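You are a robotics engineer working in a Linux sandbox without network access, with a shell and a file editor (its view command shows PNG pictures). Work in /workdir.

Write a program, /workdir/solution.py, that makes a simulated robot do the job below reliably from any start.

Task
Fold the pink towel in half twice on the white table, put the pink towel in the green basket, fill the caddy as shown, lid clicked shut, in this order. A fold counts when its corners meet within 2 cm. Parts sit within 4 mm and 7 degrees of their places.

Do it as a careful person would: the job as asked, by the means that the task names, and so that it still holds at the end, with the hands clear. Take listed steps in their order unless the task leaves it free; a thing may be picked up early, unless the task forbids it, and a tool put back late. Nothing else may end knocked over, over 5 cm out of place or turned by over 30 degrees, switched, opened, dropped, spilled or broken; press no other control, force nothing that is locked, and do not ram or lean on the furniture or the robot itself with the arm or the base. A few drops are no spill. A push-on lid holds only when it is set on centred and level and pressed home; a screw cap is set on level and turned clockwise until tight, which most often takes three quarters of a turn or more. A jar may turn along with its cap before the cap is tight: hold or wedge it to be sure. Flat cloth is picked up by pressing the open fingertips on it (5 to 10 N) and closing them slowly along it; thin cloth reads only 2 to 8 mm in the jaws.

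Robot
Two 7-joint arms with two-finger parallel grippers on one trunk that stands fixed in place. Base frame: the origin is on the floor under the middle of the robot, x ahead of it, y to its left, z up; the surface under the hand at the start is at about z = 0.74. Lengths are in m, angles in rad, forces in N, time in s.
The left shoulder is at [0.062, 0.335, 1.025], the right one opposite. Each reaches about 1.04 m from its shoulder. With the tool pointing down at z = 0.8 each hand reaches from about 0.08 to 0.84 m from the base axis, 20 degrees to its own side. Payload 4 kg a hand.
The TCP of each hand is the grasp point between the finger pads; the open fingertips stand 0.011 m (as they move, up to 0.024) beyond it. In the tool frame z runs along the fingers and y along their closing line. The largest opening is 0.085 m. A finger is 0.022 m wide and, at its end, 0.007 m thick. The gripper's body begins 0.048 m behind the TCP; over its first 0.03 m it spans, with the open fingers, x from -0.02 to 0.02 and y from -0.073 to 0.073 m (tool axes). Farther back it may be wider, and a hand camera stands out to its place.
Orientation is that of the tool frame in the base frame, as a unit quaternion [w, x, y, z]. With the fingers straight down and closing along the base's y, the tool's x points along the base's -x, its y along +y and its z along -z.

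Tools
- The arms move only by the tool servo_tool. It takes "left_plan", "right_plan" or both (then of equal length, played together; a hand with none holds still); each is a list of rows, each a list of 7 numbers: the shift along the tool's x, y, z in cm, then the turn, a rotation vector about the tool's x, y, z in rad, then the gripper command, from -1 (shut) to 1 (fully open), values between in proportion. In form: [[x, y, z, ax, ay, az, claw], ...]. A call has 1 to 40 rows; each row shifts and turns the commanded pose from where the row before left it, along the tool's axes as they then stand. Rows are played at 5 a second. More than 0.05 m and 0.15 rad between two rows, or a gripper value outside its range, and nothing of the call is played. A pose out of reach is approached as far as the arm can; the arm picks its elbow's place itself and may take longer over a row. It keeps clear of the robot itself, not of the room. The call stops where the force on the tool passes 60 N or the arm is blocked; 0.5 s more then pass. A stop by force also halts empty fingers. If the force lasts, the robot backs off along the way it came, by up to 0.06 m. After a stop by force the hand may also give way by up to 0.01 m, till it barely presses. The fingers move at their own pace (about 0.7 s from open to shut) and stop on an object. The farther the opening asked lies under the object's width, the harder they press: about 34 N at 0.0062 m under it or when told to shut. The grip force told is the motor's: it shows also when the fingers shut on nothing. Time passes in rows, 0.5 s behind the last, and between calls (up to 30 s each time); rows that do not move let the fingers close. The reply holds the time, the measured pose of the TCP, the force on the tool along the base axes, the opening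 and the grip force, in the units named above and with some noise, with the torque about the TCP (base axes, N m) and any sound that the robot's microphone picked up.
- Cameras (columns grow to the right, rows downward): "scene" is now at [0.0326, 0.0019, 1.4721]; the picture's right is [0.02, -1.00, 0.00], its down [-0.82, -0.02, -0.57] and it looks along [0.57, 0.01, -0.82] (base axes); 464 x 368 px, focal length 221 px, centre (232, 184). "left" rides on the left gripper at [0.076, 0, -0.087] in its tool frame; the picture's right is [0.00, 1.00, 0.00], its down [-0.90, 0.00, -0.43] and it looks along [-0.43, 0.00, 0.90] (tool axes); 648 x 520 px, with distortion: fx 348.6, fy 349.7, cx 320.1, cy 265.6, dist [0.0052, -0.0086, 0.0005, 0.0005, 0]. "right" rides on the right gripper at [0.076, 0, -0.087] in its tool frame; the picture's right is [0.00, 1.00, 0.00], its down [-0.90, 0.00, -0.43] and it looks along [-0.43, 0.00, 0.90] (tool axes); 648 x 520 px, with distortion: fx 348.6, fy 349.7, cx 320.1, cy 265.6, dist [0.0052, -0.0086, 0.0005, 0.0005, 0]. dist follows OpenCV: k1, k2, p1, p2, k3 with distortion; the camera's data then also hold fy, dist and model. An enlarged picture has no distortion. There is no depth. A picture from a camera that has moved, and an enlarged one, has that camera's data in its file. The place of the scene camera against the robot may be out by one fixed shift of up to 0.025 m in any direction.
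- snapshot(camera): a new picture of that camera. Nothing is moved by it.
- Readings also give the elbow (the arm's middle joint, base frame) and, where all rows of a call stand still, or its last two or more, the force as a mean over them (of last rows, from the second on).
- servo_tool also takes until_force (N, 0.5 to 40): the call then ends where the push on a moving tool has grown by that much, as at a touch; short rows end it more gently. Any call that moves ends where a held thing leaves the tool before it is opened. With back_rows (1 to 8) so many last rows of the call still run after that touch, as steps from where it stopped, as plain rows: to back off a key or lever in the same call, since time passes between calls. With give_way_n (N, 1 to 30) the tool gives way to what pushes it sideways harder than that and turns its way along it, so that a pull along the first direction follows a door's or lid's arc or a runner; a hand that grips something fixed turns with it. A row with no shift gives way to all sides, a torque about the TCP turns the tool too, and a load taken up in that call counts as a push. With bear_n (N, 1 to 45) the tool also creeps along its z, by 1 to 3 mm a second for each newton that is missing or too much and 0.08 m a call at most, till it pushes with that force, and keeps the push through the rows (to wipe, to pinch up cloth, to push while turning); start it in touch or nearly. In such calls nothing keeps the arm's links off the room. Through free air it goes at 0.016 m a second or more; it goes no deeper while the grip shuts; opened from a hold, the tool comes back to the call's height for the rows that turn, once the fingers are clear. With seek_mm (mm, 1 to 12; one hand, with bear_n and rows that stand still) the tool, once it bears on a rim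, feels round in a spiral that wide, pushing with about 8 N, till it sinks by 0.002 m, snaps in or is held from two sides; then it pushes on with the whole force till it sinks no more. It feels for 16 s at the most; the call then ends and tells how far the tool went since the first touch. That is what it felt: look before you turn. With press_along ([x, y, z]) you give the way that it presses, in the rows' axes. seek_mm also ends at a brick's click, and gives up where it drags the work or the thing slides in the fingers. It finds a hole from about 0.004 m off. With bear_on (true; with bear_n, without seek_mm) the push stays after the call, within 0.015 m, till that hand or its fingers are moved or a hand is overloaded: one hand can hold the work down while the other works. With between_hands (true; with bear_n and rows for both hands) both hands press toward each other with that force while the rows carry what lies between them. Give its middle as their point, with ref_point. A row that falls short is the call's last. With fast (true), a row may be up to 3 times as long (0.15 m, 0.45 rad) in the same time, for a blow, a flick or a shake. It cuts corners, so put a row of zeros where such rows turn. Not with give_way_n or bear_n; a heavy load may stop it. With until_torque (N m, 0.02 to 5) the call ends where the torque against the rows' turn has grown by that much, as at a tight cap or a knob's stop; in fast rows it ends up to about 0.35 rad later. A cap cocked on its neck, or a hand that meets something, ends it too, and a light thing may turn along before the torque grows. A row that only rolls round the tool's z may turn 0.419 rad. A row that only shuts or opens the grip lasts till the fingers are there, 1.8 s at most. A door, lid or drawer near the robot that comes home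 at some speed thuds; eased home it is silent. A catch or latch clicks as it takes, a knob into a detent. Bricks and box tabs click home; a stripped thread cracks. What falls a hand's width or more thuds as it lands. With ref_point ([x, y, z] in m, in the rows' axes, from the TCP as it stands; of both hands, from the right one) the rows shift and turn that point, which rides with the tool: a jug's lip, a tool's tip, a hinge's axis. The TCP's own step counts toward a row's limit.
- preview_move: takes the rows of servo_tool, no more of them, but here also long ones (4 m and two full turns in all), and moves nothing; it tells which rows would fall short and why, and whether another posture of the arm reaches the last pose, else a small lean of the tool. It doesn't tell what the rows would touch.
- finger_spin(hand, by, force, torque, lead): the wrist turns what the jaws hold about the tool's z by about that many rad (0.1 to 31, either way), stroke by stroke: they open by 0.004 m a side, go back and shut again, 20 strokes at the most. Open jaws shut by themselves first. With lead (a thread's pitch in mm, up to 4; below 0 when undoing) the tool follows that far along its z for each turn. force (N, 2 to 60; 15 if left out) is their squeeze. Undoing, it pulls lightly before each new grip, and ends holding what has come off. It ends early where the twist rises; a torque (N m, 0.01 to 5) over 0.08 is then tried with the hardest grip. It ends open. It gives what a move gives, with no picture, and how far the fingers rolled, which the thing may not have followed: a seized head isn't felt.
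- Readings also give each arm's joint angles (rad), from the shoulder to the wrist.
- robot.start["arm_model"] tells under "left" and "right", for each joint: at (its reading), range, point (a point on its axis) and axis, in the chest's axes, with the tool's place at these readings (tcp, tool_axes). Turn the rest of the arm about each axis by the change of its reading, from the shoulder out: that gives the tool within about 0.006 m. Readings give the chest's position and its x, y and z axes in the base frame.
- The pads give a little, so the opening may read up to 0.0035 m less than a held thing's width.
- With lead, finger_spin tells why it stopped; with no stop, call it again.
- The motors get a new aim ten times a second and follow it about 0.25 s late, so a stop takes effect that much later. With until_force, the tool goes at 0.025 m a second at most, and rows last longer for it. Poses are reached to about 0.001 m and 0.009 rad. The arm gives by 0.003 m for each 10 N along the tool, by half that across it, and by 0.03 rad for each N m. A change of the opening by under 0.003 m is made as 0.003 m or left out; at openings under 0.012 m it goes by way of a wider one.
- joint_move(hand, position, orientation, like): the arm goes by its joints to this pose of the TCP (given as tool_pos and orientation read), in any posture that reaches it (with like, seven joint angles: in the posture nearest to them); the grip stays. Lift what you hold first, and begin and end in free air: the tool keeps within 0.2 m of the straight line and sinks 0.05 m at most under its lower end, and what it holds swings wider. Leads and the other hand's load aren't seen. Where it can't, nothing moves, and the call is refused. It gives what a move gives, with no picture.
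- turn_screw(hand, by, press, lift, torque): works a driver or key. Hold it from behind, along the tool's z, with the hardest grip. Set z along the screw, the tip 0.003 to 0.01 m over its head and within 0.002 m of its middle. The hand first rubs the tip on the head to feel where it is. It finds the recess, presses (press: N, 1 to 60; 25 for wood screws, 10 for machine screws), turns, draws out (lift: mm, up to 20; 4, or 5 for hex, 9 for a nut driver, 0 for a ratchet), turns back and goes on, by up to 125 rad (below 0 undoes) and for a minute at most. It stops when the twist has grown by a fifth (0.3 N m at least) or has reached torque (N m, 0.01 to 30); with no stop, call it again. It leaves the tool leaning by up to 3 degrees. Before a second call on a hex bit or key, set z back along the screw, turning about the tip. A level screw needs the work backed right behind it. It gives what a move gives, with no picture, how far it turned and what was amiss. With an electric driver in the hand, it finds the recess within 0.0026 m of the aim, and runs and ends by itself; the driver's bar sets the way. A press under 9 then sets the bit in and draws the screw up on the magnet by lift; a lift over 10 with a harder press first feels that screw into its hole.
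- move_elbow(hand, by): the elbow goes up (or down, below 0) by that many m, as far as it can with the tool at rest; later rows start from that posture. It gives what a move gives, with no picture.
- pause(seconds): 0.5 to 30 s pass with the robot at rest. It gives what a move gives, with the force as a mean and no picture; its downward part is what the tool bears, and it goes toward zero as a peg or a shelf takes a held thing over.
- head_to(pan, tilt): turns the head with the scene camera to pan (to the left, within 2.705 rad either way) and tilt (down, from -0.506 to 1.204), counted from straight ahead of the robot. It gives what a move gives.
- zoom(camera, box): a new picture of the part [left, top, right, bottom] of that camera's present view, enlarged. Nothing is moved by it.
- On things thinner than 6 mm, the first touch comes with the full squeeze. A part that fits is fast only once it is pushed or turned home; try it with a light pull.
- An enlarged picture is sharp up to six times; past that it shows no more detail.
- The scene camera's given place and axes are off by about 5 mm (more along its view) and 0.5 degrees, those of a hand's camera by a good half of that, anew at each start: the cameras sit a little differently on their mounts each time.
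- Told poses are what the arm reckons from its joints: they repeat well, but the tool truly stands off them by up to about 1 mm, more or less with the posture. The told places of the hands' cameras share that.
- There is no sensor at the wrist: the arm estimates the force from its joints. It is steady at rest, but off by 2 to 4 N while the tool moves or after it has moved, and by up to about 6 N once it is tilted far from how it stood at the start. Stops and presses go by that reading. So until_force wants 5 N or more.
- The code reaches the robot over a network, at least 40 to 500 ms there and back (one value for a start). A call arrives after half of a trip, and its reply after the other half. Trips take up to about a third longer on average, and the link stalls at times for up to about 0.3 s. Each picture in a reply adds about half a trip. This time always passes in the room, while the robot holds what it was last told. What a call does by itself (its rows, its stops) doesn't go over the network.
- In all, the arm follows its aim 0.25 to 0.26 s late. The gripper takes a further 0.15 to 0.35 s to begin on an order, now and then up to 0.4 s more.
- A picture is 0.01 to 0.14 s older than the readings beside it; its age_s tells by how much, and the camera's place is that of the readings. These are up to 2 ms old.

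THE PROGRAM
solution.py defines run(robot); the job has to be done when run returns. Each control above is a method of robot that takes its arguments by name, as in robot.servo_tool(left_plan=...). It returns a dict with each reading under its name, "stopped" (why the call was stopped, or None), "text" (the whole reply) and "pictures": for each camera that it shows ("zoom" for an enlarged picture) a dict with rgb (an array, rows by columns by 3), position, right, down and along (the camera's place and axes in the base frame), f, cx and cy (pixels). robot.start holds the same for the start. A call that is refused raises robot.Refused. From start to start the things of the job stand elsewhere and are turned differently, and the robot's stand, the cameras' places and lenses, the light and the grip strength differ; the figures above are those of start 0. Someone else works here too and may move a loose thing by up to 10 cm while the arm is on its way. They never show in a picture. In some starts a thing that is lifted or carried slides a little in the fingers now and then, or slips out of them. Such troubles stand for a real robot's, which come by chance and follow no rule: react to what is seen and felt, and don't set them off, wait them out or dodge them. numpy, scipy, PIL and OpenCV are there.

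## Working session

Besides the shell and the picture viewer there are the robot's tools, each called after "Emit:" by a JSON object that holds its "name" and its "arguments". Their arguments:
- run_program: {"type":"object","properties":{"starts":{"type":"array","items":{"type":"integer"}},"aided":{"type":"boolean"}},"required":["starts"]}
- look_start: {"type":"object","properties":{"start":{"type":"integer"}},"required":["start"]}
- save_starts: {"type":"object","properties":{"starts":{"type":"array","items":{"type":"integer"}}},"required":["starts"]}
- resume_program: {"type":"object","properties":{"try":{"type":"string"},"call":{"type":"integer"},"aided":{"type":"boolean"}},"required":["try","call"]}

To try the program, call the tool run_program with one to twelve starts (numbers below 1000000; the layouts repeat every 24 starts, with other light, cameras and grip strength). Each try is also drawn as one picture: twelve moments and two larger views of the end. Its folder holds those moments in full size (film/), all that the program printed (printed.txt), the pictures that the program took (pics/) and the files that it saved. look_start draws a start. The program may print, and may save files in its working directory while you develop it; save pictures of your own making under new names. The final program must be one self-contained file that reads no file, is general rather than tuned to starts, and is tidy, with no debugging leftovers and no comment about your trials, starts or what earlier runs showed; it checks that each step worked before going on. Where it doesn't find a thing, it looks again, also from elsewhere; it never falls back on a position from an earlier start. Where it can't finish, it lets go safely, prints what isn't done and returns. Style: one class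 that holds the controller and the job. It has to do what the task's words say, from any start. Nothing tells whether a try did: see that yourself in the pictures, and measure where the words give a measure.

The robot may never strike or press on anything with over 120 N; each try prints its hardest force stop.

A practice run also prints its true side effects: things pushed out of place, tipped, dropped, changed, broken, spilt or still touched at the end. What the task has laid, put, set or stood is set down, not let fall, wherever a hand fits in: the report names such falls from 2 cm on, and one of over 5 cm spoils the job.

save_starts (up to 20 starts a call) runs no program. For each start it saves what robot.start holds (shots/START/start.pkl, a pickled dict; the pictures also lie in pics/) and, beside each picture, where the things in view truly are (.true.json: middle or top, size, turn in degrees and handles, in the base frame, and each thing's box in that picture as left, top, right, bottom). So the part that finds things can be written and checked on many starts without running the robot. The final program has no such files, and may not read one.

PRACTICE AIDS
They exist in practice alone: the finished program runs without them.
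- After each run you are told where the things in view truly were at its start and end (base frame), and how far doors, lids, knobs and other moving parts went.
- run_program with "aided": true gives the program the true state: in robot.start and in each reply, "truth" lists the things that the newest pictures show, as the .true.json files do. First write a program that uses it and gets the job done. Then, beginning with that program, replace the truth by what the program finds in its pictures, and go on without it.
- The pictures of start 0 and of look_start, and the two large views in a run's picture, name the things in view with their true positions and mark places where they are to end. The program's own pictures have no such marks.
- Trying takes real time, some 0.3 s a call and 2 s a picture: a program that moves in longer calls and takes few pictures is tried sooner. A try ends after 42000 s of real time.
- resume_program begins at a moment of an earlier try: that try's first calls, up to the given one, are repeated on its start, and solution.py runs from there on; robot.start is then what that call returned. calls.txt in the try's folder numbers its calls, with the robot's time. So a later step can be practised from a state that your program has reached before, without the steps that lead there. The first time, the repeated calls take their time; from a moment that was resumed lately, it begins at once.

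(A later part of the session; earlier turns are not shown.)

```bash
cd /workdir; cat dev/dbg.py dev/tw.py dev/t5.py dev/t6.py dev/h11.py dev/h6.py dev/build.sh; cat tmp/ed.py tmp/r.sh
```

```text
import os, time, pickle, sys, traceback
LAYOUTS=np.array([[0.473, 0.22, 0.521, -0.319], [0.479, 0.34, 0.529, -0.356], [0.424, 0.423, 0.453, -0.273], [0.515, 0.506, 0.549, -0.132], [0.473, 0.264, 0.532, -0.273], [0.392, 0.378, 0.427, -0.282], [0.507, 0.388, 0.559, -0.274], [0.416, 0.31, 0.47, -0.32], [0.522, 0.251, 0.573, -0.357], [0.505, 0.333, 0.561, -0.355], [0.456, 0.418, 0.503, -0.248], [0.463, 0.36, 0.52, -0.316], [0.409, 0.326, 0.462, -0.325], [0.516, 0.428, 0.586, -0.244], [0.489, 0.419, 0.509, -0.261], [0.416, 0.336, 0.494, -0.355], [0.527, 0.295, 0.544, -0.336], [0.41, 0.602, 0.479, -0.041], [0.526, 0.603, 0.554, 0.016], [0.451, 0.39, 0.517, -0.307], [0.462, 0.342, 0.523, -0.31], [0.527, 0.315, 0.56, -0.353], [0.53, 0.296, 0.573, -0.362], [0.386, 0.478, 0.422, -0.144]])

NAMES={'dish':'blue soap dish','soap':'yellow soap','lid':'soap dish lid','mug':'red tooth mug','tube':'toothpaste tube','comb':'wooden comb','brush':'orange toothbrush','caddy':'wash caddy'}
HT={'dish':.0195,'soap':.027,'lid':.023,'mug':.088,'tube':.124,'comb':.15,'brush':.178,'caddy':.036}
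def fmt(v):
    if isinstance(v,SimpleNamespace): return '<'+' '.join(k+'='+fmt(x) for k,x in vars(v).items() if k in('tip','angle','flaw','inward','space','neighbour'))+'>'
    if isinstance(v,dict): return '{'+' '.join('%s:%s'%(k,fmt(x)) for k,x in list(v.items())[:4])+'}' if 'rgb' not in v else 'pic'
    if isinstance(v,(list,tuple)): return '('+' '.join(fmt(x) for x in v[:5])+')'
    if isinstance(v,np.ndarray): return '['+' '.join('%.4g'%round(x,4) for x in v.ravel())+']' if v.size<=6 else 'A'
    if isinstance(v,float): return '%.4g'%v
    return 'f' if callable(v) else str(v)
class Dev(Job):
    def __init__(s,robot):
        s.t0=time.time(); s.calls=0; s.logf=open('log.txt','w'); s.depth=0; s.known={}; s.state=dict(robot.start)
        if 'scene' not in robot.start.get('pictures',{}): robot.start['pictures']=robot.snapshot(camera='scene')['pictures']; s.calls=1
        super().__init__(robot); s.note(robot.start)
        for h in HANDS:
            if s.state[h+'_opening']<0.083: s.opening[h]=0. if s.state[h+'_gripper_force']>3 else s.state[h+'_opening']
        try:
            v=[*s.known['green basket']['centre'][:2],*s.known['grey toiletries tray']['centre'][:2]]; s.layout=int(np.argmin(np.linalg.norm(LAYOUTS-v,axis=1)))
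        except KeyError: s.layout=-1
    def note(s,r):
        for t in r.get('truth') or []:
            if 'centre' in t: s.known[t['name']]={**t,'call':s.calls}
    def log(s,*a):
        print('[%d %.0fs r%.0f]'%(s.calls,s.state['time'],time.time()-s.t0),' '*s.depth,*[fmt(x) for x in a],file=s.logf,flush=True)
    def T(s,key):
        t=s.known.get(NAMES.get(key,key)); return t if t and t['call']>=s.calls-1 else None
    def err(s,key,pose):
        t=s.T(key)
        if t is None or pose is None: return 'n/a'
        c=placed(pose,[0,-0.0025*(key=='brush'),HT[key]/2])
        return 'err%s yaw%.0f tilt%.1f/%d'%(fmt(((c-t['centre'])*1000).round(1)),math.degrees(wrap(heading(pose[1][:,0])-math.radians(t['yaw']),math.pi)),math.degrees(math.acos(min(pose[1][2,2],1))),t['tilt'])
    def call(s,name,**k):
        s.calls+=1; r=super().call(name,**k); s.note(r)
        if name in ('snapshot','zoom'):
            f=sys._getframe(1)
            while f.f_code.co_name in('picture','look','overview','wrapped','<listcomp>','<dictcomp>','see_towel'): f=f.f_back
            p=r['pictures']['zoom' if name=='zoom' else k['camera']]; os.makedirs('my',exist_ok=True); n='my/%03d_%s'%(s.calls,f.f_code.co_name)
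            cv2.imwrite(n+'.png',p['rgb'][:,:,::-1]); pickle.dump(({a:v for a,v in p.items() if a!='rgb'},r.get('truth'),{h:s.pose(h) for h in HANDS},k['camera']),open(n+'.pkl','wb'))
            t=s.T('pink towel')
            if t and not s.filled and s.caddy is None and t['call']==s.calls: s.log('TOWEL',' '.join(fmt(np.array(c)) for c in t['own_corners']),'open',t.get('lies_open'),'top',t.get('top_z'),'SPREAD',max(math.dist(a[:2],b[:2]) for a in t['own_corners'] for b in t['own_corners']))
        else:
            with open('moves.pkl','ab') as f: pickle.dump((s.calls,name,k,None,{a:b for a,b in r.items() if a not in ('pictures','truth')}),f)
        extra=[l for l in r['text'].split('\n') if not l.startswith(('left_','right_','chest','head','time','taken','left joints allow','right joints allow','stops so far','hardest press')) and 'cx and cy' not in l]
        if extra: s.log('>',name,' | '.join(e[:110] for e in extra))
        return r
    def snap(s,tag=None):
        if s.lane is not None: s.overview(s.lane.middle,0.3)
def traced(name,after=None):
    f=getattr(Job,name)
    def wrapped(s,*a,**k):
        if not after: s.log(name,*[x for x in a if not isinstance(x,tuple)])
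        s.depth+=1
        try: r=f(s,*a,**k)
        except Exception as e: s.depth-=1; s.log('!!',name,repr(e)); raise
        s.depth-=1
        if after: s.log(name,*after(s,r,*a,**k))
        return r
    setattr(Dev,name,wrapped)
for n in 'survey clear_lane set_aside move_caddy pick insert press_lid fill lift_towel opposite_corner lift_by hang_anew spread_out hang_and_lay put_in_basket slide_basket hands_free let_go'.split(): traced(n)
traced('find_basket',lambda s,r,*a:(s.basket,s.T('green basket') and s.T('green basket')['centre']))
traced('mark_lane',lambda s,r:(s.lane.left,s.lane.right,s.lane.front,s.lane.middle))
traced('find_parts',lambda s,r,*a:('missing',r,'; '.join(k+' '+s.err(k,p) for k,p in s.loose.items())))
traced('seen',lambda s,r,key,*a:(key,s.err(key,r)))
traced('best_grip',lambda s,r,key:(key,r))
traced('close_in',lambda s,r,key,a:(key,a,'->',r,s.tips('right')))
traced('still_there',lambda s,r,key,p,b:(key,r,s.err(key,p)))
traced('measure_caddy',lambda s,r:(s.err('caddy',s.caddy),s.mount['right']*1000))
traced('in_hand',lambda s,r,key,h:(key,'held',r[0][0],'same' if r[0] is h else '','gap',s.gap('right'),s.err(key,composed(s.pose('right'),r[0])),'| caddy',s.err('caddy',s.caddy),'| foot',composed(s.pose('right'),r[0])[0][2]-TABLE_Z))
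traced('check_seat',lambda s,r,key,b:(key,s.err(key,seated(PARTS[key],s.caddy))))
traced('take_corners',lambda s,r,c,*a,**k:('gaps',[s.gap(h) for h in c],'bite',[s.bite[h] for h in c],'shift',s.scene_shift))
traced('seen_anew',lambda s,r,h,c,z:(h,c.tip,'->',r))
traced('gather',lambda s,r,hands,w:([s.gap(h) for h in hands],[s.tips(h) for h in hands]))
traced('carry',lambda s,r,w,*a:([s.gap(h) for h in w[0]],[s.tips(h) for h in w[0]]))
traced('near_corners',lambda s,r,*a:(r,))
traced('trail',lambda s,r,l:(l,'true',np.sort(np.linalg.norm(np.array(s.known['pink towel']['own_corners'])-s.tips('left'),axis=1)).round(3)))
traced('upper_corner',lambda s,r:(r,))
traced('rectangle',lambda s,r,*a:(list(r),'sides',np.linalg.norm(r-np.roll(r,1,0),axis=1)))
traced('check_corners',lambda s,r,*a:(r,))
def guarded(s,f):
    try: f()
    except Exception as e: s.log('END',traceback.format_exc()); print('END',repr(e))
def K(s): return np.array(s.known['pink towel']['own_corners'])
def name_corners(s):
    c=K(s); o=np.argsort(-c[:,1]); l=sorted(o[:2],key=lambda i:c[i,2]); pair={0:1,1:0,2:3,3:2}
    s.ids=[l[0],l[1],pair[l[1]],pair[l[0]]]
def spread(c): return max(math.dist(a[:2],b[:2]) for a in c for b in c)
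def report(s,tag):
    c=K(s)[s.ids]
    if tag=='fold1': s.log('##',tag,'D-A',((c[1]-c[0])*1000).round(),'C-B',((c[2]-c[3])*1000).round(),'AB %.0f'%(1000*math.dist(c[0],c[3])))
    else: s.log('##',tag,'A',c[0],'D C B',*[((x-c[0])*1000).round() for x in c[1:]],'spread %.0f'%(1000*spread(c)))
    return c
RUN=int(os.getcwd().split('/')[-1].split('_')[0]) if os.getcwd().split('/')[-1][:3].isdigit() else 0
def state9(s):
    s.lane=SimpleNamespace(left=.2035,right=-.205,front=.395,middle=np.array([.545,.0335])); s.basket=(np.array([.505,.336]),np.array([.218,.247]),.07); s.scene_shift=np.array([.003,.006])
def framed(s,tag,inward):
    c=K(s)[s.ids]; R=turn([0,0,-inward])[:2,:2]
    s.log('##',tag,'A',c[0],'(in,left) D C B',*[(np.append(R@(x-c[0])[:2],x[2]-c[0][2])*1000).round() for x in c[1:]],'spread %.0f'%(1000*spread(c)))
def state0(s):
    s.lane=SimpleNamespace(left=.1814,right=-.1678,front=.3682,middle=np.array([.5182,-.0052])); s.basket=(np.array([.4766,.3131]),np.array([.2167,.2461]),-.083); s.scene_shift=np.array([-0.021,0.002])
    s.bite={h:0.016 for h in HANDS}
def peek(s,target,yaw,elev,dist,lean=0.0):
    """camera on the side yaw of the target"""
    axes=tool_axes(yaw,-lean*way(yaw)); cam=target+dist*at(math.cos(elev)*way(yaw),math.sin(elev))
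    tips=cam-axes@(CAMERA_PLACE-[0,0,fingertip(FULL_OPENING)])
    w=s.reaching('left',tips,yaw,-lean*way(yaw),FULL_OPENING)
    if s.tips('left')[2]<0.95 and abs(wrap(yaw_and_lean(s.pose('left')[1])[0]-yaw))<1.2: s.move('left',*w)
    else: s.swing('left',*w); s.move('left',*w)
    place,axes=s.pose('left'); d=(target-place)@axes-CAMERA_PLACE; z=d@[-0.43,0,0.9]
    u,v=320+349*d[1]/z,265+349*(d@[-0.9,0,-0.43])/z; u,v=np.clip(u,120,528),np.clip(v,96,424)
    s.call('zoom',camera='left',box=[float(u-120),float(v-96),float(u+120),float(v+96)])
def rect_err(s,r,tag):
    c=K(s); s.log('##',tag,'seen-true',*[((min(r,key=lambda p:math.dist(p,x[:2]))-x[:2])*1000).round() for x in c[s.ids]],'sides',(np.linalg.norm(r-np.roll(r,1,0),axis=1)*1000).round())
def name_flat(s):
    c=K(s); o=np.argsort(c[:,0]); l=max(o[:2],key=lambda i:c[i,1]); s.ids=[l,3-l,3-(l^1),l^1]   # A near left (inner), D far left (outer), C far right (outer), B near right
    s.log('## flat',*c[s.ids])
def state21(s):
    s.lane=SimpleNamespace(left=.1797,right=-.23,front=.4163,middle=np.array([.5663,-.0203])); s.basket=(np.array([.525,.3171]),np.array([.2175,.2466]),.1419); s.scene_shift=np.array([-0.0141,0.0079])
    s.bite={h:0.016 for h in HANDS}
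def stacked(s,tag,yaw):
    """offsets in the stack's frame (x toward the open edge, y toward the second crease)"""
    c=K(s)[s.ids]; R=turn([0,0,-yaw])[:2,:2]; v=[np.append(R@(x-c[0])[:2],x[2]-c[0][2])*1000 for x in c]
    s.log('##',tag,'yaw %.0f'%math.degrees(yaw),'A',c[0],'D C B',*[x.round() for x in v[1:]],'C-B',(v[2]-v[3])[:2].round(),'spread %.0f'%(1000*spread(c)))
def watch_folds(s,peeks=True):
    rect,fold,check=s.rectangle,s.fold,s.check_corners
    def rect2(middle,shape):
        r=None
        try: r=rect(middle,shape)
        finally:
            if shape is OPEN: name_flat(s)
            elif shape is HALVED: report(s,'fold1')
            else: stacked(s,'fold2',0.33 if r is None else heading(r[2]-r[1]))
        rect_err(s,r,'rect'); return r
    def check2(c,limit):
        try: c=check(c,limit)
        finally:
            if c.tip[1]>s.lane.left: stacked(s,'basket',heading(c.inward)-0.75*math.pi)
        if peeks:
            out=heading(-c.inward); t=at(c.tip+0.008*c.inward,0.755)
            peek(s,t,-math.pi/2,1.55,0.2)
            for yaw,elev,dist in ((out,0.85,0.2),): peek(s,t,yaw,elev,dist,0.25)
        return c
    s.rectangle=rect2; s.check_corners=check2
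def pairs(s,tag,snap=True):
    if snap: s.snap()
    c=K(s)[s.ids]; A,D,C,B=c; d=lambda p,q:'%s=%.0f'%(fmt(((p-q)*1000).round()),1000*math.dist(p[:2],q[:2]))
    s.log('##',tag,'gap',s.gap('left'),'A',((A-s.tips('left'))*1000).round(),'A-D',d(A,D),'B-C',d(B,C),'B-A',d(B,A),'C-D',d(C,D),'spread %.0f'%(1000*spread(c)))
def reach(s,tag):
    s.snap(); c=K(s)[s.ids]; p=s.tips('left')-0.025*s.pose('left')[1][:,2]; r=np.linalg.norm(c-p,axis=1)*1000
    s.log('##',tag,'gap',s.gap('left'),'ADCB',*[(x*1000).round() for x in c-s.tips('left')],'A-D %.0f B-C %.0f C-D %.0f'%(r[0]-r[1],r[3]-r[2],r[2]-r[1]))
def top_view(s,yaw=-math.pi/2):
    s.look('left',at(K(s)[:,:2].mean(0)*0.5+0.5*np.array(s.known['pink towel']['centre'][:2]),0.755),0.26,yaw)
def run(robot):
    s=Dev(robot); state9(s); s.snap(); name_corners(s); report(s,'fold1')
    plan=SimpleNamespace(meeting=((0,),(1,)),hands={'left':(ASIDE,math.pi/2)},grab='two layers',lead=0.0,hanging=0.105,drag=-math.pi,leans=(1.55,1.55,1.5,1.3,1.0,0.8),end=(0.1,0.0),
        shape=SimpleNamespace(size=np.array([0.125,0.17]),level=0.754,slack=0.4))
    lay=s.lay_down
    def lay2(plan):
        reach(s,'hang'); lay(plan); pairs(s,'down')
    s.lay_down=lay2
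    def go():
        c=K(s)[s.ids][:,:2]; l,r=(c[0]+c[1])/2,(c[2]+c[3])/2; u=-across(unit(l-r))*0.165
        corners=np.array([l,r,r+u,l+u]); s.log('corners',*corners)
        try: s.fold(plan,corners)
        finally: pairs(s,'fold2',False)
    guarded(s,go)
ASIDE=-0.01
def run(robot):
    s=Dev(robot); state21(s); s.snap(); name_corners(s); report(s,'fold1')
    plan=SimpleNamespace(meeting=((3,),(2,)),hands={'left':(ASIDE,math.pi/2)},grab='two layers',lead=0.0,hanging=0.105,drag=-math.pi,leans=(1.55,1.55,1.5,1.3,1.0,0.8),end=(0.1,0.0),
        shape=SimpleNamespace(size=np.array([0.125,0.17]),level=0.754,slack=0.4))
    lay=s.lay_down
    def lay2(plan):
        reach(s,'hang'); lay(plan)
    s.lay_down=lay2
    def go():
        corners=np.array([[0.4785,0.1116],[0.4761,-0.1484],[0.6511,-0.15],[0.6534,0.11]])
        try: corners=s.fold(plan,corners)
        finally: pairs(s,'fold2',False)
        carry=s.carry; n=[0]
        def carry2(w,*a):
            pairs(s,'pinched'); carry(w[:3],*a); pairs(s,'carried'); carry(w[3:],*a); pairs(s,'down')
        s.carry=carry2
        c=s.put_in_basket(corner_at(corners,2)); top_view(s,0.0); pairs(s,'basket',False)
    guarded(s,go)
ASIDE=0.01
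def run(robot):
    s=Dev(robot); s.log('layout',s.layout); watch_folds(s)
    again=s.hang_anew; opp=s.lift_towel; twice=s.fold_twice
    def timed(f):
        def g(*a,**k):
            if s.state['time']>LIMIT: raise SystemError('enough')
            return f(*a,**k)
        return g
    def twice2():
        twice(); raise RuntimeError('next sample')
    s.hang_anew=timed(again); s.lift_towel=timed(opp); s.fold_twice=twice2
    guarded(s,s.work)
LIMIT=680
def run(robot):
    s=Dev(robot); s.log('layout',s.layout)
    n=[0]; again=s.hang_anew; put=s.put_in_basket
    def limited(*a):
        n[0]+=1
        if n[0]>2: raise SystemError('enough')
        return again(*a)
    def put2(shape):
        put(shape); s.look('left',at(s.basket[0],0.76),0.3,0.0); s.park('left'); s.overview(s.basket[0],0.17)
    s.hang_anew=limited; s.put_in_basket=put2
    guarded(s,s.work)
    if s.caddy is not None:
        s.look('right',s.caddy[0]+0.05*UP,0.35,0.0)
        for key in s.filled: s.log('FINAL',key,s.err(key,seated(PARTS[key],s.caddy)))
#!/bin/bash
cd /workdir; if [ $# -gt 0 ]; then (cat src/[a-y]*_*.py dev/dbg.py; echo "TAG='$(date +%s)'"; cat "$@") > solution.py; else cat src/*.py > solution.py; fi; python3 -m py_compile solution.py
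def sub(f,a,b,n=1):
    p='/workdir/src/'+f if '/' not in f else f; s=open(p).read()
    assert s.count(a)>=1,(f,a)
    assert n!=1 or s.count(a)==1,(f,a,s.count(a))
    open(p,'w').write(s.replace(a,b))
def method(f,name,new):
    import re
    p='/workdir/src/'+f if '/' not in f else f; s=open(p).read()
    m=re.search(r'^( *)def '+name+r'\(',s,re.M); ind=m[1]
    o=s.index('\n',m.end())+1
    e=re.search(r'^ {0,%d}[^ \n]'%len(ind),s[o:],re.M)
    end=o+e.start() if e else len(s)
    tail=s[m.start():end]; trail=tail[len(tail.rstrip('\n')):]
    open(p,'w').write(s[:m.start()]+(new.strip('\n')+trail if new.strip() else '')+s[end:])
#!/bin/bash
for d in runs/$1_*; do echo == $d; grep -E "##|!!|> |END${2:+|$2}" $d/log.txt | grep -v seen_anew | cut -c1-${W:-190}; done
```

```bash
cd /workdir; cat src/f_parts.py
```

```text
    # ------------------------------------------------------------------ taking and moving things

    def ground(self, key, xy):
        """The height at which a thing's foot stands at a place."""
        if key in PARTS and self.caddy is not None and math.dist(seated(PARTS[key], self.caddy)[0][:2], xy[:2]) < 0.02:
            return TABLE_Z + PARTS[key].seat
        on_tray = key in PARTS and np.all(np.abs(placed(inverse(self.tray), at(xy, 0))[:2]) < TRAY / 2)
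        return TRAY_Z if on_tray else TABLE_Z

    def surroundings(self, key):
        """Points on every thing but one, by thing."""
        poses = {**self.loose, **{other: seated(PARTS[other], self.caddy) for other in self.filled}}
        return {other: placed(pose, skin(THINGS[other])) for other, pose in poses.items() if other != key}

    def seen(self, key, pictures, half):
        """A thing's pose near where it was last seen, or None if the pictures don't bear one out."""
        near = self.loose[key][0]
        if key == "caddy":
            pose, share, count = find_caddy(pictures[-1:], near, half)
            return pose if share > 0.45 and count > 70 else None
        part = PARTS[key]
        pose, belief = find_part(part, pictures, near, half, self.ground(key, near))
        if belief < 0.25:
            return None
        yaw, sway = heading(pose[1][:, 0]), 0.015 * (key == "comb")
        if part.nestle:
            yaw = heading((self.tray if self.ground(key, pose[0]) == TRAY_Z else self.loose[key])[1][:, 0])
        return part_fit(part, pictures, standing(pose[0], self.ground(key, pose[0]), yaw),
                        (0.003, 0.003, 0, sway, sway, 0.1 * (part.turns == 2)), reaches=(6, 4, 3, 3))[0]

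    def best_grip(self, key):
        """How the fingers have most room round a thing: their turn against it, their waypoint, the nearest neighbour."""
        thing, pose = THINGS[key], self.loose[key]
        others = {other: columns(points) for other, points in self.surroundings(key).items()
                  if np.linalg.norm((points - pose[0])[:, :2], axis=1).min() < 0.14}
        options = []
        for angle, offset, slack, pitch in itertools.product(
                thing.facing + np.linspace(0, 2 * math.pi, thing.turns or 16, endpoint=False),
                (0, 0.012, -0.012) if thing.turns == 2 else (0,), (0.024, 0.012),
                (0, 0.2, -0.2, 0.4, -0.4) if thing.turns == 2 else (0,)):
            yaw, tips = heading(pose[1][:, 0]) + angle, placed(pose, [offset, 0, thing.grip])
            lifted = self.reaching("right", tips + 0.06 * UP, yaw, pitch * way(yaw), thing.width, way(yaw))[:2]
            tilt, roll = np.linalg.norm(lifted[1][:2, 2]), abs(self.roll("right", *lifted))
            grip = (tips + 0.011 * tilt * UP - fingertip(thing.width) * lifted[1][:, 2], lifted[1],
                    min(thing.width + slack, FULL_OPENING))
            space, neighbour = min([(0.01, "")] + [(room(*grip, points), other) for other, points in others.items()])
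            cost = (0.3 * abs(offset) - 0.2 * slack - space + 0.025 * tilt + 0.0003 * roll
                    + max(self.posture("right", *lifted)[1], 0) + 0.2 * max(roll - WRIST_ROLL, 0))
            options.append(SimpleNamespace(cost=cost, angle=angle, grip=grip, space=space, neighbour=neighbour))
        return min(options, key=lambda option: option.cost)

    def locate(self, key):
        """Looks at a thing from the side on which the fingers will close, and from further sides if need be."""
        pose = self.loose[key]
        outward = heading(pose[0] - self.shoulder["right"])
        yaw = outward + wrap(heading(self.best_grip(key).grip[1][:, 1]) - outward, math.pi)
        for distance, angle, half in ((0.3, yaw, 0.13), (0.4, outward, 0.22), (0.4, outward + 1.2, 0.3)):
            picture = self.look("right", pose[0] + 0.5 * THINGS[key].grip * UP, distance, angle,
                                -0.2 * (key == "tube"))
            found = self.seen(key, [picture], half)
            if found is not None:
                self.loose[key] = found
                return [picture]
        raise RuntimeError(f"the {THINGS[key].name} does not stand where it can be seen")

    def close_in(self, key, aside):
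        """Brings the open fingers down round a thing; gives its turn against them, or None if it isn't between them."""
        pictures = self.locate(key)
        plan = self.best_grip(key)
        if plan.space < 0.002 and plan.neighbour in ("mug", "tube") and plan.neighbour in self.loose:
            self.set_aside(plan.neighbour)
            return None
        place, axes, opening = plan.grip
        over = max(skin(THINGS[key])[:, 2].max() - THINGS[key].grip + 0.035, 0.07) * UP
        self.swing("right", place + over, axes, opening)
        self.follow({"right": [self.within_reach(place + over, axes)]}, step=0.03)
        pictures.append(self.picture("right"))
        found = self.seen(key, pictures, 0.015)
        if found is None or math.dist(found[0][:2], self.loose[key][0][:2]) > 0.015:
            return None
        if THINGS[key].turns == 0:
            found = (found[0], self.loose[key][1])
        self.loose[key] = found
        plan = self.best_grip(key)
        place, axes, opening = plan.grip
        place = place + aside * axes[:, 1]
        self.follow({"right": [self.within_reach(place + over, axes, opening), (place + over - 0.025 * UP, axes, None)]})
        self.move("right", place, step=0.005, until_force=8)
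        if self.pose("right")[0][2] - place[2] < 0.007 and self.still_there(key, self.loose[key], pictures[-1]):
            return plan.angle
        self.shift("right", over, step=0.02)
        return None

    def still_there(self, key, pose, before):
        """Whether a new picture shows a thing in its pose about as plainly as an earlier one did."""
        picture = self.picture("right")
        if key == "caddy":
            found, share, _ = caddy_fit([picture], pose)
            return share > 0.3 and math.dist(found[0], pose[0]) < 0.008
        others = [placed(seated(PARTS[other], self.caddy), piece) for other in self.filled if other == "comb"
                  for piece in PARTS[other].pieces]
        poses = [(pose[0] + aside * self.pose("right")[1][:, 1], pose[1]) for aside in (-0.002, 0.0, 0.002)]
        now, then = (max(likeness(PARTS[key], [view], near) for near in poses)
                     for view in (hidden(picture, others), hidden(before, others)))
        return now > min(0.2, 0.5 * then - 0.1)

    def pick(self, key):
        """Takes a thing in the right hand and lifts it; gives its pose in the tool frame."""
        thing = THINGS[key]
        for aside in (0.0, 0.0, 0.004, -0.004, 0.0, 0.0):
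            angle = self.close_in(key, aside)
            if angle is None:
                continue
            self.move("right", opening=0.0, rest=1)
            gripped_at = self.pose("right")
            place, axes = composed(inverse(gripped_at), self.loose[key])
            if abs(self.gap("right") - thing.width) < 0.006:
                self.shift("right", 0.06 * UP, step=0.015)
            if self.gap("right") > 0.4 * thing.width and self.pose("right")[0][2] - self.loose[key][0][2] > thing.grip + 0.04:
                pitch = math.atan2(-axes[0, 2], -axes[2, 2])
                square = turn([0, pitch, 0]) @ tool_axes(0) @ turn([0, 0, -(thing.facing if key in PARTS else angle)])
                held = (place + thing.grip * axes[:, 2]) * [1, 0, 1] - thing.grip * square[:, 2], square
                self.loose[key] = composed(gripped_at, held)
                return held
            self.release(key)
        raise RuntimeError(f"the {thing.name} could not be gripped")

    def within_reach(self, place, axes, opening=None):
        """A waypoint of the right hand, leant a little if the arm doesn't reach it as it is."""
        opening = self.opening["right"] if opening is None else opening
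        return self.reaching("right", place + fingertip(opening) * axes[:, 2], *yaw_and_lean(axes), opening)

    def bring(self, key, held, pose, **options):
        """Takes the held thing to a pose, or till it touches, and checks that it is still in the hand."""
        self.follow({"right": [self.within_reach(*composed(pose, inverse(held)))]}, **options)
        if self.gap("right") < 0.4 * THINGS[key].width:
            self.loose[key] = standing(composed(self.pose("right"), held)[0], TABLE_Z, heading(pose[1][:, 0]))
            raise RuntimeError(f"the {THINGS[key].name} slipped")

    def convey(self, key, held, goal):
        """Carries the held thing over all that stands on the way, to above a goal."""
        start = composed(self.pose("right"), held)
        points = np.vstack([start[0], goal[0], *self.surroundings(key).values()])
        line = np.linspace(start[0], goal[0], 20)
        near = np.linalg.norm(points[:, None, :2] - line[:, :2], axis=2).min(1) < 0.1 + 0.08 * (key == "caddy")
        height = points[near, 2].max() + 0.025
        inward = 0.08 * (key == "caddy") * unit((self.shoulder["right"] - start[0]) * [1, 0, 0])
        self.bring(key, held, (at(start[0] + inward, height), start[1]), step=0.03)
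        self.bring(key, held, (at(goal[0], height), goal[1]))

    def release(self, key):
        self.move("right", opening=min(THINGS[key].width + 0.016, FULL_OPENING), rest=1)
        self.shift("right", 0.07 * UP, step=0.02)

    def set_down(self, key, held, goal):
        self.convey(key, held, goal)
        self.bring(key, held, (goal[0] + 0.05 * UP, goal[1]))
        self.bring(key, held, (goal[0] - 0.005 * UP, goal[1]), step=0.004, until_force=7 + 3 * (key == "caddy"))
        self.release(key)
        self.loose[key] = goal

    def with_retries(self, key, step):
        """Picks a thing up and does a step with it; where that fails, the thing goes back and is picked up anew."""
        for _ in range(5):
            held = self.pick(key)
            origin = self.loose[key]
            try:
                return step(held)
            except RuntimeError as setback:
                print("Trying again:", setback)
                if self.holds("right"):
                    self.set_down(key, held, origin)
                self.hands_free()
        raise RuntimeError(f"the {THINGS[key].name} is not in its place")

    def set_aside(self, key):
        """Stands a part on the free table behind the caddy's place."""
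        spots = [self.caddy_spot + [0.15, aside] for aside in (0.08, -0.02)]
        others = np.vstack(list(self.surroundings(key).values()) or [[0, 0, 0]])[:, :2]
        spot = max(spots, key=lambda xy: min(np.linalg.norm(others - xy, axis=1).min(), 0.09))
        self.with_retries(key, lambda held: self.set_down(key, held, standing(spot, TABLE_Z, -math.pi / 2)))

    def clear_lane(self):
        """Makes room for the towel: parts that stand in the lane go aside, and the basket back by a little."""
        for key in ("mug", "tube"):
            if key in self.loose and self.loose[key][0][1] > self.lane.middle[1] - 0.27:
                self.set_aside(key)
        self.park("right")
        lack = TOWEL[1] + sum(LANE_MARGINS) + 0.035 - (self.lane.left - self.lane.right)
        return self.slide_basket(min(lack, 0.095)) if lack > 0.005 else 0.0

    def slide_basket(self, by):
        """Pushes the basket to the left or the right, with both fingers against its inner wall; gives how far it went."""
        middle, size, yaw = self.basket
        side = across(way(yaw)) * np.sign(by)
        wall = middle + side * (size[1] / 2 - 0.018)
        start, end = (self.reaching("left", at(place, RIM_Z - 0.012), yaw - math.pi / 2, 0.35 * side * (by > 0),
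                                    FULL_OPENING)
                      for place in (wall - 0.012 * side, wall + [0, by]))
        self.swing("left", *start)
        self.move("left", start[0] + 0.04 * UP, start[1])
        if self.move("left", *start, step=0.005, until_force=8) is None:
            self.move("left", *end, step=0.005, until_force=15)
        self.shift("left", at(-0.006 * side, 0.06), step=0.02)
        self.find_basket(middle + [0, by])
        self.mark_lane()
        return self.basket[0][1] - middle[1]

    def move_caddy(self):
        """Takes the caddy from behind the towel to the free end of the table, where it is filled."""
        self.loose["caddy"] = standing(self.in_lane(0.22, -0.03), TABLE_Z, 0.0)
        goal = standing(self.caddy_spot, TABLE_Z, -math.pi / 2)
        self.with_retries("caddy", lambda held: self.set_down("caddy", held, goal))
        self.park("right")

    # ------------------------------------------------------------------ filling the caddy

    def measure_caddy(self):
        """Finds the caddy exactly, and how the right camera sits on its mount, from three sides."""
        self.locate("caddy")
        pose = self.loose["caddy"]
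        pictures = [self.look("right", pose[0] + CADDY[2] * UP, 0.25, yaw, 0.3) for yaw in (math.pi / 2, 0, -math.pi / 2)]
        pose, mount, share, _ = fitted(pictures, caddy_matches, (at(pose[0], TABLE_Z), pose[1]),
                                       (0.005, 0.005, 0, 0, 0, 0.05), mount_doubt=(0.003,) * 3 + (0.005,) * 3)
        if share < 0.5:
            raise RuntimeError("the caddy's edges are not clear")
        self.caddy = self.loose["caddy"] = pose
        self.mount["right"] += mount

    def watch_caddy(self, picture):
        """Notes where the caddy is now; it looks all over the picture if the caddy has moved."""
        pose, share, count = caddy_fit([picture], self.caddy, self.filled)
        if share < 0.5:
            pose, share, count = max((pose, share, count), find_caddy([picture], self.caddy[0], 0.12, self.filled),
                                     key=lambda candidate: candidate[1] * candidate[2])
        if share < 0.35 or count < 20:
            return False
        self.caddy = self.loose["caddy"] = (at(pose[0], TABLE_Z), pose[1])
        return True

    def in_hand(self, key, held):
        """The held part's pose in the tool frame as a new picture shows it, which also shows the caddy."""
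        part, picture, tool = PARTS[key], self.picture("right"), self.pose("right")
        before = [placed(seated(PARTS[other], self.caddy), piece) for other in self.filled for piece in PARTS[other].pieces
                  if (PARTS[other].place - part.place) @ way(part.facing) > 0.02]
        slid, shifted = (part_fit(part, [hidden(picture, before)], composed(tool, held),
                                  (play, 0.0005, 0.004, 0.003, 0.006 * (part.grip > 0.05), 0.01),
                                  pivot=tool, reaches=(14, 8, 5, 3, 3)) for play in (0.0, 0.005))
        pose, _, share, _ = shifted if shifted[2] > slid[2] + 0.15 else slid
        self.watch_caddy(hidden(picture, [placed(pose, piece) for piece in part.pieces], 6))
        return composed(inverse(tool), pose) if share > 0.3 else held, picture

    def over_place(self, key, height, ahead=0.0, aside=0.0):
        """The pose of a part over its place in the caddy; ahead counts towards the camera."""
        part = PARTS[key]
        return composed(self.caddy, (at(part.place + ahead * way(part.facing) + [0, aside], height),
                                     turn([-0.012 * part.nestle, 0, 0])))

    def insert(self, key, held):
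        """Sets the held part into its place; where it meets the rim, it is lifted and tried a little further on."""
        part = PARTS[key]
        self.convey(key, held, self.over_place(key, 0.07))
        for height in (0.05, 0.016):
            held = self.in_hand(key, held)[0]
            self.bring(key, held, self.over_place(key, max(composed(self.pose("right"), held)[0][2] - TABLE_Z - 0.02, 0)))
            self.bring(key, held, self.over_place(key, part.rim + height), step=0.005 + 0.02 * (height > 0.02))
        for ahead in (0.0, 0.0, 0.002, -0.002, 0.004, -0.004, 0.006, -0.006):
            held = self.in_hand(key, held)[0]
            self.bring(key, held, self.over_place(key, part.rim + 0.01, ahead), step=0.004)
            if part.nestle:
                self.bring(key, held, self.over_place(key, part.seat + 0.012, ahead), step=0.002, until_force=7)
            if not part.nestle or composed(self.pose("right"), held)[0][2] < TABLE_Z + part.seat + 0.016:
                if part.nestle:
                    self.bring(key, held, self.over_place(key, part.seat + 0.011, ahead, 0.0022 * part.nestle))
                self.bring(key, held, self.over_place(key, part.seat - 0.008, ahead, 0.0022 * part.nestle),
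                           step=0.002, until_force=7)
                held, picture = self.in_hand(key, held)
                if composed(self.pose("right"), held)[0][2] < TABLE_Z + (part.rim + part.seat) / 2:
                    self.release(key)
                    return picture
            self.bring(key, held, self.over_place(key, part.rim + 0.016, ahead), step=0.005)
        raise RuntimeError(f"the {part.name} does not go in")

    def press_lid(self):
        """Presses the lid home with the fingertips, till it clicks."""
        self.move("right", opening=0.02)
        place, axes, _ = self.reaching("right", self.over_place("lid", PARTS["lid"].seat + 0.029)[0],
                                       heading(self.caddy[1][:, 0]), opening=0.02)
        self.move("right", place, axes, step=0.02)
        self.move("right", place - 0.025 * UP, step=0.001, until_force=40)
        if "snap" not in self.heard:
            self.move("right", place - 0.022 * UP, step=0.001)
        self.move("right", place + 0.06 * UP, step=0.02)
        self.move("right", place + 0.06 * UP)
        if "snap" not in self.heard:
            raise RuntimeError("the lid did not click")

    def check_seat(self, key, before):
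        """Checks that a part that was let go has stayed in its place, and measures those that have play there."""
        part = PARTS[key]
        goal = self.loose[key] = seated(part, self.caddy)
        if not self.still_there(key, goal, before):
            raise RuntimeError(f"the {part.name} does not sit in its place")
        if part.cover == 1:
            pose, _, share, _ = part_fit(part, [self.picture("right")], goal, (0.004, 0.004, 0, 0, 0, 0.1 * part.turns))
            if share > 0.5 and (math.dist(pose[0], goal[0]) > 0.0037 or pose[1][:, 0] @ goal[1][:, 0] < math.cos(0.11)):
                self.loose[key] = pose
                raise RuntimeError(f"the {part.name} sits askew")

    def fill(self, key):
        def step(held):
            self.heard = ""
            self.check_seat(key, self.insert(key, held))
            if key == "lid":
                self.press_lid()

        if key not in self.loose and self.find_parts([key], self.tray[0][:2], 0.3):
            raise RuntimeError(f"the {PARTS[key].name} is not to be found")
        self.with_retries(key, step)
        del self.loose[key]
        self.filled.append(key)
```

```bash
cd /workdir; for r in 068 069 070; do for d in runs/${r}_*; do echo == $d; grep -E "##|carry|gather|!!" $d/log.txt | cut -c1-260; done; done; ls runs/070_*/film runs/070_*/my
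```

```text
== runs/068_start21
[8 264s r59]  ## flat [0.402 0.118 0.749] [0.728 0.108 0.743] [0.726 -0.151 0.749] [0.391 -0.125 0.747]
[8 264s r59]  ## rect seen-true [-10 -6] [2 1] [1 2] [-2 -21] sides [338 258 338 258]
[15 292s r193]   gather (0.0048 0.0071) ([0.5619 0.0652 0.7434] [0.5601 -0.1033 0.7433])
[16 295s r250]  carry (0.0044 0.0063) ([0.5593 0.0663 0.9288] [0.5566 -0.1034 0.9291])
[17 295s r255]  ## hang gap 0.0044 lean 0.01 A [-4 48 -152] D-A [9 -8 -2] C-B [16 -11 2] B-A [-4 -253 0]
[18 302s r366]  carry (0.004 0.004) ([0.7258 0.0645 0.9289] [0.7258 -0.1037 0.9286])
[20 304s r398]  ## leant gap 0.004 lean 1.55 A [4 49 -151] D-A [11 -8 6] C-B [17 -9 9] B-A [-2 -254 -3]
[21 309s r481]  carry (0.004 0.004) ([0.4974 0.0644 0.7543] [0.4953 -0.1053 0.7554])
[22 309s r486]  ## down gap 0.004 lean 0.71 A [150 49 -11] D-A [5 -8 4] C-B [0 -9 12] B-A [1 -255 0]
[33 344s r614]  ## fold1 D-A [5 -8 4] C-B [0 -9 12] AB 255
[33 344s r614]  ## rect seen-true [6 -3] [1 5] [3 1] [3 -8] sides [175 260 175 260]
[39 361s r741]   gather (0.0111) ([0.6156 -0.0213 0.7467])
[40 364s r787]  carry (0.0084) ([0.6126 -0.0179 0.875])
[41 364s r792]  ## hang gap 0.0084 lean 0.02 A [48 22 -109] D-A [-12 4 14] C-B [11 -17 10] B-A [3 -15 3]
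[43 369s r863]  !! carry RuntimeError('the towel could not be carried: stopped in row 12 (left hand): the arm was blocked; the commanded pose is now the measured one')
    self.carry(path[:1], 0.02)
  File "solution.py", line 960, in carry
== runs/069_start9
[2 225s r4]  ## fold1 D-A [0 -6 8] C-B [-7 9 12] AB 259
[8 241s r242]   gather (0.0092) ([0.5353 0.0226 0.7458])
[9 244s r316]  carry (0.0092) ([0.5329 0.0242 0.8752])
[10 244s r322]  ## hang gap 0.0092 ADCB [-83 10 -96] [-79 20 -84] [-86 -17 -83] [-82 4 -95] A-D 11 B-C 6 C-D 3
[11 250s r461]  carry (0.0088) ([0.6497 0.0439 0.8718])
[13 255s r569]  carry (0.0083) ([0.4957 0.0447 0.7554])
[14 255s r574]  ## down gap 0.0083 A [91 97 -4] A-D [13 11 -10]=17 B-C [11 6 5]=13 B-A [6 -11 -3]=13 C-D [8 -6 -18]=10 spread 19
[24 290s r753]  ## fold2 gap 0.0852 A [18 60 -169] A-D [13 11 -11]=17 B-C [9 6 4]=11 B-A [4 -11 -3]=12 C-D [8 -6 -18]=10 spread 18
== runs/070_start21
[2 345s r6]  ## fold1 D-A [5 -8 4] C-B [0 -9 12] AB 255
[8 362s r217]   gather (0.0101) ([0.5755 -0.0199 0.7464])
[9 365s r282]  carry (0.0097) ([0.5728 -0.0175 0.8748])
[10 365s r290]  ## hang gap 0.0097 ADCB [58 4 -111] [67 9 -100] [68 -46 -96] [63 -16 -108] A-D 6 B-C 2 C-D 4
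[11 370s r363]  carry (0.0084) ([0.672 -0.0307 0.8733])
[13 379s r520]  carry (0.008) ([0.5162 -0.0306 0.7554])
[23 413s r667]  ## fold2 gap 0.0853 A [42 -99 -172] A-D [14 10 -6]=17 B-C [22 -58 0]=62 B-A [-9 -10 -3]=13 C-D [-17 58 -9]=60 spread 62
[31 434s r919]    gather (0.0155) ([0.5921 -0.0712 0.7528])
[32 434s r928]   ## pinched gap 0.0155 A [42 -23 4] A-D [21 8 -18]=22 B-C [35 -46 11]=58 B-A [-15 -18 -5]=23 C-D [-29 36 -34]=46 spread 58
[33 441s r1032]   carry (0.0145) ([0.4759 0.3683 0.9453])
[34 441s r1038]   ## carried gap 0.0145 A [43 -21 3] A-D [17 7 -19]=18 B-C [42 -34 6]=54 B-A [-12 -15 -16]=19 C-D [-37 26 -41]=45 spread 57
[35 444s r1085]   carry (0.0145) ([0.5638 0.301 0.7601])
[36 444s r1092]   ## down gap 0.0145 A [43 -21 4] A-D [18 7 -18]=19 B-C [43 -35 8]=55 B-A [-12 -17 -10]=21 C-D [-37 25 -36]=45 spread 58
[43 461s r1239]  ## basket gap 0.0853 A [87 -23 -151] A-D [12 13 -5]=18 B-C [59 -11 1]=60 B-A [-7 -13 -2]=15 C-D [-54 11 -8]=55 spread 66
runs/070_start21/film:
00_244s.png
01_264s.png
02_281s.png
03_296s.png
04_311s.png
05_332s.png
06_365s.png
07_385s.png
08_411s.png
09_434s.png
10_459s.png
11_462s.png

runs/070_start21/my:
002_snap.pkl
002_snap.png
010_snap.pkl
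010_snap.png
019_rectangle.pkl
019_rectangle.png
023_rectangle.pkl
023_rectangle.png
032_snap.pkl
032_snap.png
034_snap.pkl
034_snap.png
036_snap.pkl
036_snap.png
043_top_view.pkl
043_top_view.png
```

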